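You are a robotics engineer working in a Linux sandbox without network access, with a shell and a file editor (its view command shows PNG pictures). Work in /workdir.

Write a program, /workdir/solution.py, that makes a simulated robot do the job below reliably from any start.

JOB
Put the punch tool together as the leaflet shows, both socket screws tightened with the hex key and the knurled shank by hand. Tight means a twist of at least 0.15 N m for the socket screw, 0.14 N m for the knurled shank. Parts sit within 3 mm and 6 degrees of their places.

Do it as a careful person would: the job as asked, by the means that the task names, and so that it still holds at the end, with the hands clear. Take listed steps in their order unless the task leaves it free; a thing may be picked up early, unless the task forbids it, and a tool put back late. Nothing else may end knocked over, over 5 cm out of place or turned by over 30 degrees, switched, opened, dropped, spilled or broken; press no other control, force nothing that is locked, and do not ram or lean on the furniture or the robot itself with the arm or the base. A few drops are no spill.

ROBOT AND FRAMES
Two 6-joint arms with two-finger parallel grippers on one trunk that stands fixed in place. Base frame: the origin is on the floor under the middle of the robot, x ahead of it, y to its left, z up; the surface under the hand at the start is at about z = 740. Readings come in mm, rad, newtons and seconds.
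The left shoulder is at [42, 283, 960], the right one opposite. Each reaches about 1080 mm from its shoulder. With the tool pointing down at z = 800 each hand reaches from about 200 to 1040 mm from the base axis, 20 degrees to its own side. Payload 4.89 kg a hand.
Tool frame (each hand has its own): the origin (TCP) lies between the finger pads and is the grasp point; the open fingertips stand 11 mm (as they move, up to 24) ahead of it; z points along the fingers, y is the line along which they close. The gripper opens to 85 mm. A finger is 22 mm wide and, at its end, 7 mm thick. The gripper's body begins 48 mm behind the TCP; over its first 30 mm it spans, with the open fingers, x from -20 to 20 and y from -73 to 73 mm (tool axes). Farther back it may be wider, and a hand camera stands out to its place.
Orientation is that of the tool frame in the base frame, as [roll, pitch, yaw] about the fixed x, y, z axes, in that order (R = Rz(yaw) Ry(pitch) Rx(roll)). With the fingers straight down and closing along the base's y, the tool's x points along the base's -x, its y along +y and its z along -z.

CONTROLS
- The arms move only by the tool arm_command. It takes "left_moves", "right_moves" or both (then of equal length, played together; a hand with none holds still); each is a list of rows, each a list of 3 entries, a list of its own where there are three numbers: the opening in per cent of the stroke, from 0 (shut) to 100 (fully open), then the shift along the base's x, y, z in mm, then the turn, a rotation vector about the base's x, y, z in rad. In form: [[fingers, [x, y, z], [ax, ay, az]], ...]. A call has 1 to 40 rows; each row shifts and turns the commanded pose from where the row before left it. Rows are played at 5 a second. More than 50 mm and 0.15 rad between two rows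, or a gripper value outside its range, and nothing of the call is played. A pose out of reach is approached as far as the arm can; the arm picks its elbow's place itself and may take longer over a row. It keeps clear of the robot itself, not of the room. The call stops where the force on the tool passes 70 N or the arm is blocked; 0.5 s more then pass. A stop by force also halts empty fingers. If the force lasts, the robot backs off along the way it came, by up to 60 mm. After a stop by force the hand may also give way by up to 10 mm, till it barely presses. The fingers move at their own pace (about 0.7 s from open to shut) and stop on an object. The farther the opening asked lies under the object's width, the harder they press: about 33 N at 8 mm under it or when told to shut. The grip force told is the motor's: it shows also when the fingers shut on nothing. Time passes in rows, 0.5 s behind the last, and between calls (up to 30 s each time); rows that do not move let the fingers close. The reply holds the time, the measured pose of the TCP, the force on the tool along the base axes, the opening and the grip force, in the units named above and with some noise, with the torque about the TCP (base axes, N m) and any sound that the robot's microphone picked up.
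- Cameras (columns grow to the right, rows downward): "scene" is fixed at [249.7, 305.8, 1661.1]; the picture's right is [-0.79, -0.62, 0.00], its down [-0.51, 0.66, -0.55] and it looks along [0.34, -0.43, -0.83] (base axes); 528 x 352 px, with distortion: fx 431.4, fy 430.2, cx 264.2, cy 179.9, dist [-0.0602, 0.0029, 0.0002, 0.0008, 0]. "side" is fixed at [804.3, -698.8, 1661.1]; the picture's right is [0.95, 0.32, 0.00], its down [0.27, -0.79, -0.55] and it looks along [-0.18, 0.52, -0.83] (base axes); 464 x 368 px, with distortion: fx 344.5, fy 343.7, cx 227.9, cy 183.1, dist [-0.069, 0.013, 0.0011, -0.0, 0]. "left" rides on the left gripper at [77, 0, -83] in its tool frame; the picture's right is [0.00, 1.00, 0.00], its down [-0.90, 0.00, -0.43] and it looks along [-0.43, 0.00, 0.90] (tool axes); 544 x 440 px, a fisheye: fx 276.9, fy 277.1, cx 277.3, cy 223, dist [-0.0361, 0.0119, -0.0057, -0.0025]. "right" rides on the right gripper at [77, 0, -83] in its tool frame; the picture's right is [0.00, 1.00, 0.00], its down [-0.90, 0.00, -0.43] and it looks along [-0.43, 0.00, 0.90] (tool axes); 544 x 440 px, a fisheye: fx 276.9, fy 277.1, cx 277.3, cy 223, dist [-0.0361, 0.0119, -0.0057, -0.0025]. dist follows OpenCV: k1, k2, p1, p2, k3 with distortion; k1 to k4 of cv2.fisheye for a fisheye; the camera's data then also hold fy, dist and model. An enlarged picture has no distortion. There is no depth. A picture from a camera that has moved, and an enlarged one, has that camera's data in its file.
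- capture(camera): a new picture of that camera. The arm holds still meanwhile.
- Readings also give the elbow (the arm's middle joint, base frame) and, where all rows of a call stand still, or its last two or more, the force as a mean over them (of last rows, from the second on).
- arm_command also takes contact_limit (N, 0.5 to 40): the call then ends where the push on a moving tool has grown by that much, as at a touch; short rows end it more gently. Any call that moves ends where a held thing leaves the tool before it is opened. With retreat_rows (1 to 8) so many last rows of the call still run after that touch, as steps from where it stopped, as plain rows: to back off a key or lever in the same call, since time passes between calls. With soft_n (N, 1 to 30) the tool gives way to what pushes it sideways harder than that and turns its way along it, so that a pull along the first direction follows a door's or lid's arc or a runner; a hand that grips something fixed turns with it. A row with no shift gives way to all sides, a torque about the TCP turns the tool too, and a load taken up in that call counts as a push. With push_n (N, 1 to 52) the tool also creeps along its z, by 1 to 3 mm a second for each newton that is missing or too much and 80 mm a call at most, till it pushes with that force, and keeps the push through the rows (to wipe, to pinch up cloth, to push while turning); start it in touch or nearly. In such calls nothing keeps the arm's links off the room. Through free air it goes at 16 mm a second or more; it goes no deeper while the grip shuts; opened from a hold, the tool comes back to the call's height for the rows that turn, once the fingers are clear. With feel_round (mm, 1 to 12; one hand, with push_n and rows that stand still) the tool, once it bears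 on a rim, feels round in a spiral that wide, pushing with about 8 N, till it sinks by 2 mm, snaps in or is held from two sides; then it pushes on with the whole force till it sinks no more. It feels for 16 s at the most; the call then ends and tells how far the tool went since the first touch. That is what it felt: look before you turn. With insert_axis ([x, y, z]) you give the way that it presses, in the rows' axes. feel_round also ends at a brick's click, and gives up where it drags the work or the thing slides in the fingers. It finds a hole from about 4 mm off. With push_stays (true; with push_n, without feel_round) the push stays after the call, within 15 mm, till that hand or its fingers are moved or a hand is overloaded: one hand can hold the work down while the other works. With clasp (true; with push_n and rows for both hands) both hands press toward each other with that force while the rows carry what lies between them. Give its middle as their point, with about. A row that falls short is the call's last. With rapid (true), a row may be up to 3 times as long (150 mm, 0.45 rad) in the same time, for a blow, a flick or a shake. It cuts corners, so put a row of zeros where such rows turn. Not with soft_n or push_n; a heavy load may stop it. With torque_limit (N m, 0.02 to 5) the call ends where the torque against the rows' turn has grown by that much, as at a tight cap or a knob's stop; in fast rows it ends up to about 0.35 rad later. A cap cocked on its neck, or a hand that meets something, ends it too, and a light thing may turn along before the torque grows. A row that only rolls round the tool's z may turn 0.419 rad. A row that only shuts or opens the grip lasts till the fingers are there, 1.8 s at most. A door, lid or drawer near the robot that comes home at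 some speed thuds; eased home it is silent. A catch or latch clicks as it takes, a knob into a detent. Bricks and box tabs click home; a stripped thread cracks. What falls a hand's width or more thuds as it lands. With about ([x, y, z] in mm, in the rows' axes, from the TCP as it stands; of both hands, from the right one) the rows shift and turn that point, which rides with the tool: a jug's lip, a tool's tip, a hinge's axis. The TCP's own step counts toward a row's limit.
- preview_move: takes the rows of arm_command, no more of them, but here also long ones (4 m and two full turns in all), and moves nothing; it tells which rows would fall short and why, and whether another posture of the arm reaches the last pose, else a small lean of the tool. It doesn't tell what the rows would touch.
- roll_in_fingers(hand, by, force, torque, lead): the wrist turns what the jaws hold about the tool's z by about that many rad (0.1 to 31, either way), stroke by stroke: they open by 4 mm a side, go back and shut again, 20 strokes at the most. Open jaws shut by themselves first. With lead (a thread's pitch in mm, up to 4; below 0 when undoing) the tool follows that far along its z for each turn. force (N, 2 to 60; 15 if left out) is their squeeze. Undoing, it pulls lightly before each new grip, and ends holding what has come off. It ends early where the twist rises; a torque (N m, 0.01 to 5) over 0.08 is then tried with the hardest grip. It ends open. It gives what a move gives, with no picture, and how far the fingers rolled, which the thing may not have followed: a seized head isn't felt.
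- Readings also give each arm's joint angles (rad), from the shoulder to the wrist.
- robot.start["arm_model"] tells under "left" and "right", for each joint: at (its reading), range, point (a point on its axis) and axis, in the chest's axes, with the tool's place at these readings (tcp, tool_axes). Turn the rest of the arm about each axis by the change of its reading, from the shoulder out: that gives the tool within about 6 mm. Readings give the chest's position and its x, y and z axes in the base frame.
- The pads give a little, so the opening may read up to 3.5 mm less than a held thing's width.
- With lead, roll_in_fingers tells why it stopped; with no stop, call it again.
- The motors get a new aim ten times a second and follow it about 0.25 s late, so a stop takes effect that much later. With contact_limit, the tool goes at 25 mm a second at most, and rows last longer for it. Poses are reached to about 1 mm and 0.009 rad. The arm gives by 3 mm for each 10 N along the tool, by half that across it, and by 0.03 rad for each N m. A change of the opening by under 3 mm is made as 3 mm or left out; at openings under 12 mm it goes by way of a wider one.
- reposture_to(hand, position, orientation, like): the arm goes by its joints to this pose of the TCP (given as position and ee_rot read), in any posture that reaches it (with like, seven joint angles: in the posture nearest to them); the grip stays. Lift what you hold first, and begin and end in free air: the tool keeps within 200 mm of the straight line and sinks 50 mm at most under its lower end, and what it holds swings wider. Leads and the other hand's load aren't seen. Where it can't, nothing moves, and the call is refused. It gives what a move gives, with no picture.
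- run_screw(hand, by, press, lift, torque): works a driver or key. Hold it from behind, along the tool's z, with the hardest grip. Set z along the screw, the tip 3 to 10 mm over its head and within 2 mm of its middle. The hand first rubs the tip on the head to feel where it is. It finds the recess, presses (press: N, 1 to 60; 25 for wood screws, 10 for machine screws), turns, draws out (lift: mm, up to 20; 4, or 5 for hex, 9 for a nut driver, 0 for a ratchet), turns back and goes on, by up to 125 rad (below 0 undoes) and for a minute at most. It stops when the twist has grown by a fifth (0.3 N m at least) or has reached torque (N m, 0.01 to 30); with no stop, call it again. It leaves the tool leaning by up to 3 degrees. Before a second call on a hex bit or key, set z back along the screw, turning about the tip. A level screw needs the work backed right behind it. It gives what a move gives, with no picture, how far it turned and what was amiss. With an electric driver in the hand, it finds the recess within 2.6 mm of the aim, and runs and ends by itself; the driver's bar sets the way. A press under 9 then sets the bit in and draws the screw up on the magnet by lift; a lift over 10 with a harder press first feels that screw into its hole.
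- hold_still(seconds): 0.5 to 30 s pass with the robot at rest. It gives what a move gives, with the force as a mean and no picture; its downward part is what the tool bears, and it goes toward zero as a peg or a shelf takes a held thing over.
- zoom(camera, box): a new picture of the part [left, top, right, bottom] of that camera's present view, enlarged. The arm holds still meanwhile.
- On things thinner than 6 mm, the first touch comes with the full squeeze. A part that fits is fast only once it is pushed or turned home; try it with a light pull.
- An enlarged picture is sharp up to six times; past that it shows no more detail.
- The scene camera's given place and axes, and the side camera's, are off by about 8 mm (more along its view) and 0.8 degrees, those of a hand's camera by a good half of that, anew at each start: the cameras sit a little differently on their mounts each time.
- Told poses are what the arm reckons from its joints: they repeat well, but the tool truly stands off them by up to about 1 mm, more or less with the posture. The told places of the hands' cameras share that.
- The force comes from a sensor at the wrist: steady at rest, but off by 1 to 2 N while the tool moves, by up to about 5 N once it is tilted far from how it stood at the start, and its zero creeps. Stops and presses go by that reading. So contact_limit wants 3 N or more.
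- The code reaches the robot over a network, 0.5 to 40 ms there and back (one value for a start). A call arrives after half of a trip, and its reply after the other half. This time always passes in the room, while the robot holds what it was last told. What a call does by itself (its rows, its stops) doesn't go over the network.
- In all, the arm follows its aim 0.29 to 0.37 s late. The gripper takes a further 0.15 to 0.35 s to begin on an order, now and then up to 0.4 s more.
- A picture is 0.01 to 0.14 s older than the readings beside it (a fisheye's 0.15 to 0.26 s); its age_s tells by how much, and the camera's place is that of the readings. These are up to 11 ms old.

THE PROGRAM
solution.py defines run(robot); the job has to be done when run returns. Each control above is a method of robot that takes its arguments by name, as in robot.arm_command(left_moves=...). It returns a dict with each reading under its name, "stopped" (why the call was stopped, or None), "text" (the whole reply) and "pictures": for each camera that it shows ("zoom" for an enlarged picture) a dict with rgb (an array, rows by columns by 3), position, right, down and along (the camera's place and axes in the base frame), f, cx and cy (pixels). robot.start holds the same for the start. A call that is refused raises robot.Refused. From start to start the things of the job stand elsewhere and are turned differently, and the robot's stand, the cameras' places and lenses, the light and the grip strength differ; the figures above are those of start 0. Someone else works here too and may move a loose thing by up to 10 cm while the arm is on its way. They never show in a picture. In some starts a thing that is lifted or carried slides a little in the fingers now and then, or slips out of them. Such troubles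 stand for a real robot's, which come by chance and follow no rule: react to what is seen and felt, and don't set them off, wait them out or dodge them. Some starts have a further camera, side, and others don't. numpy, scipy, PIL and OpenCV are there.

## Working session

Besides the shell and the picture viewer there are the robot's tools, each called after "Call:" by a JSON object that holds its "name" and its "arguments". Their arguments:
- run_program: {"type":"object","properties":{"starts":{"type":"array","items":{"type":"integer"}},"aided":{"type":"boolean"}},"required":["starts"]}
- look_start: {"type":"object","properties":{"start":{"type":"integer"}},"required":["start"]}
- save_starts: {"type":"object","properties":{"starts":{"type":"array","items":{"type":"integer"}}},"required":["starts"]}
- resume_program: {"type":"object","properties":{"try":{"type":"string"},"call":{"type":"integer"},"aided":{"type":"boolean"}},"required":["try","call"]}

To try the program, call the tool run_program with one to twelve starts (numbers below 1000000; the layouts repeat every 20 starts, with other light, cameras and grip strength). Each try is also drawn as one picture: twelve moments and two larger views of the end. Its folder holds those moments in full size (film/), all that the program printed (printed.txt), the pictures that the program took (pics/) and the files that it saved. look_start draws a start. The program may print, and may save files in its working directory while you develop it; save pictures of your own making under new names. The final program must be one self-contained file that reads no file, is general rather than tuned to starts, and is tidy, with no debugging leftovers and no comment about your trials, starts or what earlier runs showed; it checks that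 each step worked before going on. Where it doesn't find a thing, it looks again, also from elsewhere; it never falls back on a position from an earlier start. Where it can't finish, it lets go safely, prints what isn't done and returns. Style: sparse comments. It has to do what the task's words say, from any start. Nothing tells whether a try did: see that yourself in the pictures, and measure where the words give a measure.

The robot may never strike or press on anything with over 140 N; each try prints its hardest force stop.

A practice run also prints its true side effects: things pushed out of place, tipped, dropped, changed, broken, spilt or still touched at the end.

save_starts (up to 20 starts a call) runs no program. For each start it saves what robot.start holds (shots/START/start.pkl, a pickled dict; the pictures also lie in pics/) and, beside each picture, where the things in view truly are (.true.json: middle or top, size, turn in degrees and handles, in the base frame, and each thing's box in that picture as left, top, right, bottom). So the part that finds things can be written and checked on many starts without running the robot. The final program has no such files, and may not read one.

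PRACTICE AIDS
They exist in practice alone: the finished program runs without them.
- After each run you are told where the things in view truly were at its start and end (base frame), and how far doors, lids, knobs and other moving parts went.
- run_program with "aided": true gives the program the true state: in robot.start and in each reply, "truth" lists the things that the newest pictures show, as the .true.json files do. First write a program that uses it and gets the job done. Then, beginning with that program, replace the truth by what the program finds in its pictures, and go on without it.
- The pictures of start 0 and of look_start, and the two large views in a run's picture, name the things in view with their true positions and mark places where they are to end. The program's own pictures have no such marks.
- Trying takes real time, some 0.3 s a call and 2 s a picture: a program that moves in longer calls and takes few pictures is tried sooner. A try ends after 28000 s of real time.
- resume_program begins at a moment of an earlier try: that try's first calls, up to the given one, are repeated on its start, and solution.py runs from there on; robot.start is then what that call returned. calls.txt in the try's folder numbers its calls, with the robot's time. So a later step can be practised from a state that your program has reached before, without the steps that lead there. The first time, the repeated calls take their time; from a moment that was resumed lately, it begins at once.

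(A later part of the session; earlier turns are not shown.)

```bash
cd /workdir && sed -n 1,9p src/h_job.py; tail -70 src/b_parts.py
```

```text
# ---------------------------------------------------------------- the job

TIGHT = 0.3
SOCKET_DEPTH = 5.0
SEATED_HEAD = 55.0



BASE = Shape('base', [Box((-42, -105, 0), (42, 105, 28))],
             pair(8.15, 6, 28, -8, 82, 1) + pair(10.15, 14, 28, -8, 48, 1)
             + pair(4.15, 14, 28, 20, 48, 1) + pair(4.15, 14, 28, 20, 18, 1), 'grey')
DOWEL = Shape('dowel pin', [Cylinder(4, 0, 38, 1)], colour='grey')
BUTTON = Shape('die button', [Cylinder(10, 0, 24, 1)], [hole(4.5, 0, 24)], 'grey')
STRIPPER = Shape('stripper plate', [Box((-27, -62, 13), (27, 62, 19)), Box((3.3, -62, 0), (27, 62, 13))],
                 pair(5, 13, 19, -13, 48) + pair(4.3, 1.2, 19, 15, 48) + pair(4.3, 0, 2.4, 15, 48, 1.2)
                 + pair(4.3, 1.2, 19, 15, 18) + pair(4.3, 0, 2.4, 15, 18, 1.2), 'grey')
SCREW = Shape('socket screw', [Cylinder(3.9, 0, 27, 0.3), Cylinder(6.5, 27, 35, 0.3)], [hole(3.2, 31, 35)], 'grey')
PILLAR = Shape('guide pillar', [Cylinder(8, 0, 110, 2)], colour='grey')
SPRING = Shape('die spring', [Cylinder(12.8, 0, 41)], [hole(8.75, 0, 41)], 'red')
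BUSH = Shape('guide bush', [Cylinder(14, 0, 4, 0.5), Cylinder(11, 3, 24, 0.5)], [hole(8.2, 0, 24, chamfer=0.5)], 'gold')
BAR = Shape('punch bar', [Box((-15, -100, 0), (15, 100, 12))],
            pair(11.2, 0, 12, 0, 82, 1) + pair(4.5, 0, 12, 0, 48, 1), 'grey')
PUNCH = Shape('round punch', [Cylinder(4, 0, 42), Cylinder(7, 42, 50, 0.5)], colour='gold')
HEAD = Shape('head plate', [Box((-15, -100, 0), (15, 100, 7)), Cylinder(4.9, 6, 19, 1)], pair(8.7, 0, 7, 0, 82), 'blue')
SHANK = Shape('knurled shank', [Cylinder(13.5, 0, 13, 0.3), Cylinder(13.4, 2, 36.3, 2)], colour='grey')
RACK = Shape('rack', [Box((-45, -100, 0), (45, 100, 32)), Box((-45, -118, 0), (45, 118, 12))],
             [hole(5.2, 14, 32, x, y) for x in (-25, 25) for y in (-75, -25, 25, 75) if min(x, y) < 0]
             + [hole(9.2, 14, 32, 25, y) for y in (25, 75)])
TRESTLE = Shape('trestle', [Box((-58, -82, 0), (58, 82, 12))]
                + [Box((-46, y - 4.5, 0), (46, y + 4.5, 20)) for y in (-62, 62)])
STAND = Shape('key stand', [Box((-14, -14, 0), (14, 14, 56)), Box((-25, -30, 0), (25, 30, 12))], [hole(5.5, 14, 56)])
BLADE = Shape('blade', [Box((-2.95, -1.7, 0), (2.95, 1.7, 125), pose(turn=Z * k * PI / 3)) for k in range(3)], step=0.4)
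KEY = Shape('hex key', [Cylinder(3.3, 0, 130), Cylinder(9, -42.3, 42.3, 2, pose(Z * 130, Y * PI / 2))], colour='gold')
MARGIN = Shape('lower margin of the leaflet', [Box((0, -210, 0), (30, 210, 1))], colour='grey')
SHEET = Shape('sheet', [Box((0, -210, 0), (1, 210, 297), pose(turn=Y * 0.47))])
LEAFLET = Shape('leaflet', [Box((-4, y - 36, 0), (20, y + 36, 305), pose(turn=Y * 0.47))
                            for y in steps(-216, 216, 72)] + [Box((0, -216, -10), (140, 216, 3))], colour='grey')

# In the leaflet's order: the part, where its foot sits on the base, and how far above that it starts to enter.
STEPS = [(shape, (x, side * y, z), entry) for shape, x, y, z, entry in (
    (DOWEL, 20, 48, 14, 14), (BUTTON, -8, 48, 14, 14), (STRIPPER, 5, 0, 28, 24), (SCREW, 20, 18, 27.5, 19.5),
    (PILLAR, -8, 82, 5, 23), (SPRING, -8, 82, 28, 87), (BUSH, -8, 82, 69, 46), (BAR, -8, 0, 73, 42),
    (PUNCH, -8, 48, 43, 42), (HEAD, -8, 0, 93, 22), (SHANK, -8, 0, 105, 7)) for side in ((-1, 1) if y else (0,))]
KIT = [shape for shape, _, _ in STEPS] + [KEY]
PLATES = (STRIPPER, BAR, HEAD)
PRESS_FITS = (DOWEL, BUTTON, BAR)
LOOKALIKES = {DOWEL: [SCREW], SCREW: [DOWEL], BUTTON: [SHANK]}
TUMBLES = {STRIPPER: (Y * PI / 2, Y * PI, -0.41 * Y), BAR: (Y * PI / 2,), HEAD: (Y * PI / 2, Y * PI, 2.27 * Y),
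           KEY: (1.525 * X,)}
SHANK_THREAD, SHANK_PITCH = 5.0, 1.5
HOLE_FLOOR = 14

# The width between the pads, the height of the fingertips in a straight grip, and that of a slanted grip.
GRIPS = {DOWEL: (8, 24, 31), BUTTON: (20, 15.5, 22), STRIPPER: (54, 3, 14.5), SCREW: (13, 28, 31), PILLAR: (16, 82, 65),
         SPRING: (25, 24, 28), BUSH: (22, 9, 21), BAR: (30, -4, 1.5), PUNCH: (14, 42.5, 46), HEAD: (30, -4, 1.5),
         SHANK: (27, 17, 24), KEY: (18, 106, 100)}
# The hand leans a little against the key's axis, so that its camera sees the tip past the handle.
KEY_GRIP, KEY_HANDLE = pose(3 * X, -0.08 * Y), 130 * Z


def fingertip(opening):
    """How far the fingertips stand ahead of the TCP."""
    return np.sqrt(57 ** 2 - (opening / 2 - 5) ** 2) - 32.8


@functools.cache
def gripper(opening):
    """Its first four solids are the fingers' ends."""
    h, t = opening / 2, fingertip(opening)
    finger = [((-11, h, t - 38), (11, h + 7, t)), ((-7.5, h + 7, t - 40), (7.5, h + 13, t - 6)),
              ((-15, h, t - 46), (15, h + 20, t - 38)), ((-16, h - 2, t - 60), (16, h + 33, t - 46)),
              ((-20, 0.6 * h, t - 76), (20, min(76, h + 46), t - 60)),
              ((-20, 0, -103), (20, min(76, h + 63), min(-50, t - 74)))]
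    solids = [Box(low, high, pose(turn=Z * side)) for low, high in finger for side in (0, PI)]
    return Shape('gripper', solids + [Box((-20, -30, -70), (20, 30, -48)), Cylinder(39, -215, -103),
                                      Box((-58, -17, -126), (-33, 17, -86)), Box((62, -18, -122), (92, 18, -85)),
                                      Box((36, -18, -130), (101, 18, -102))])
```

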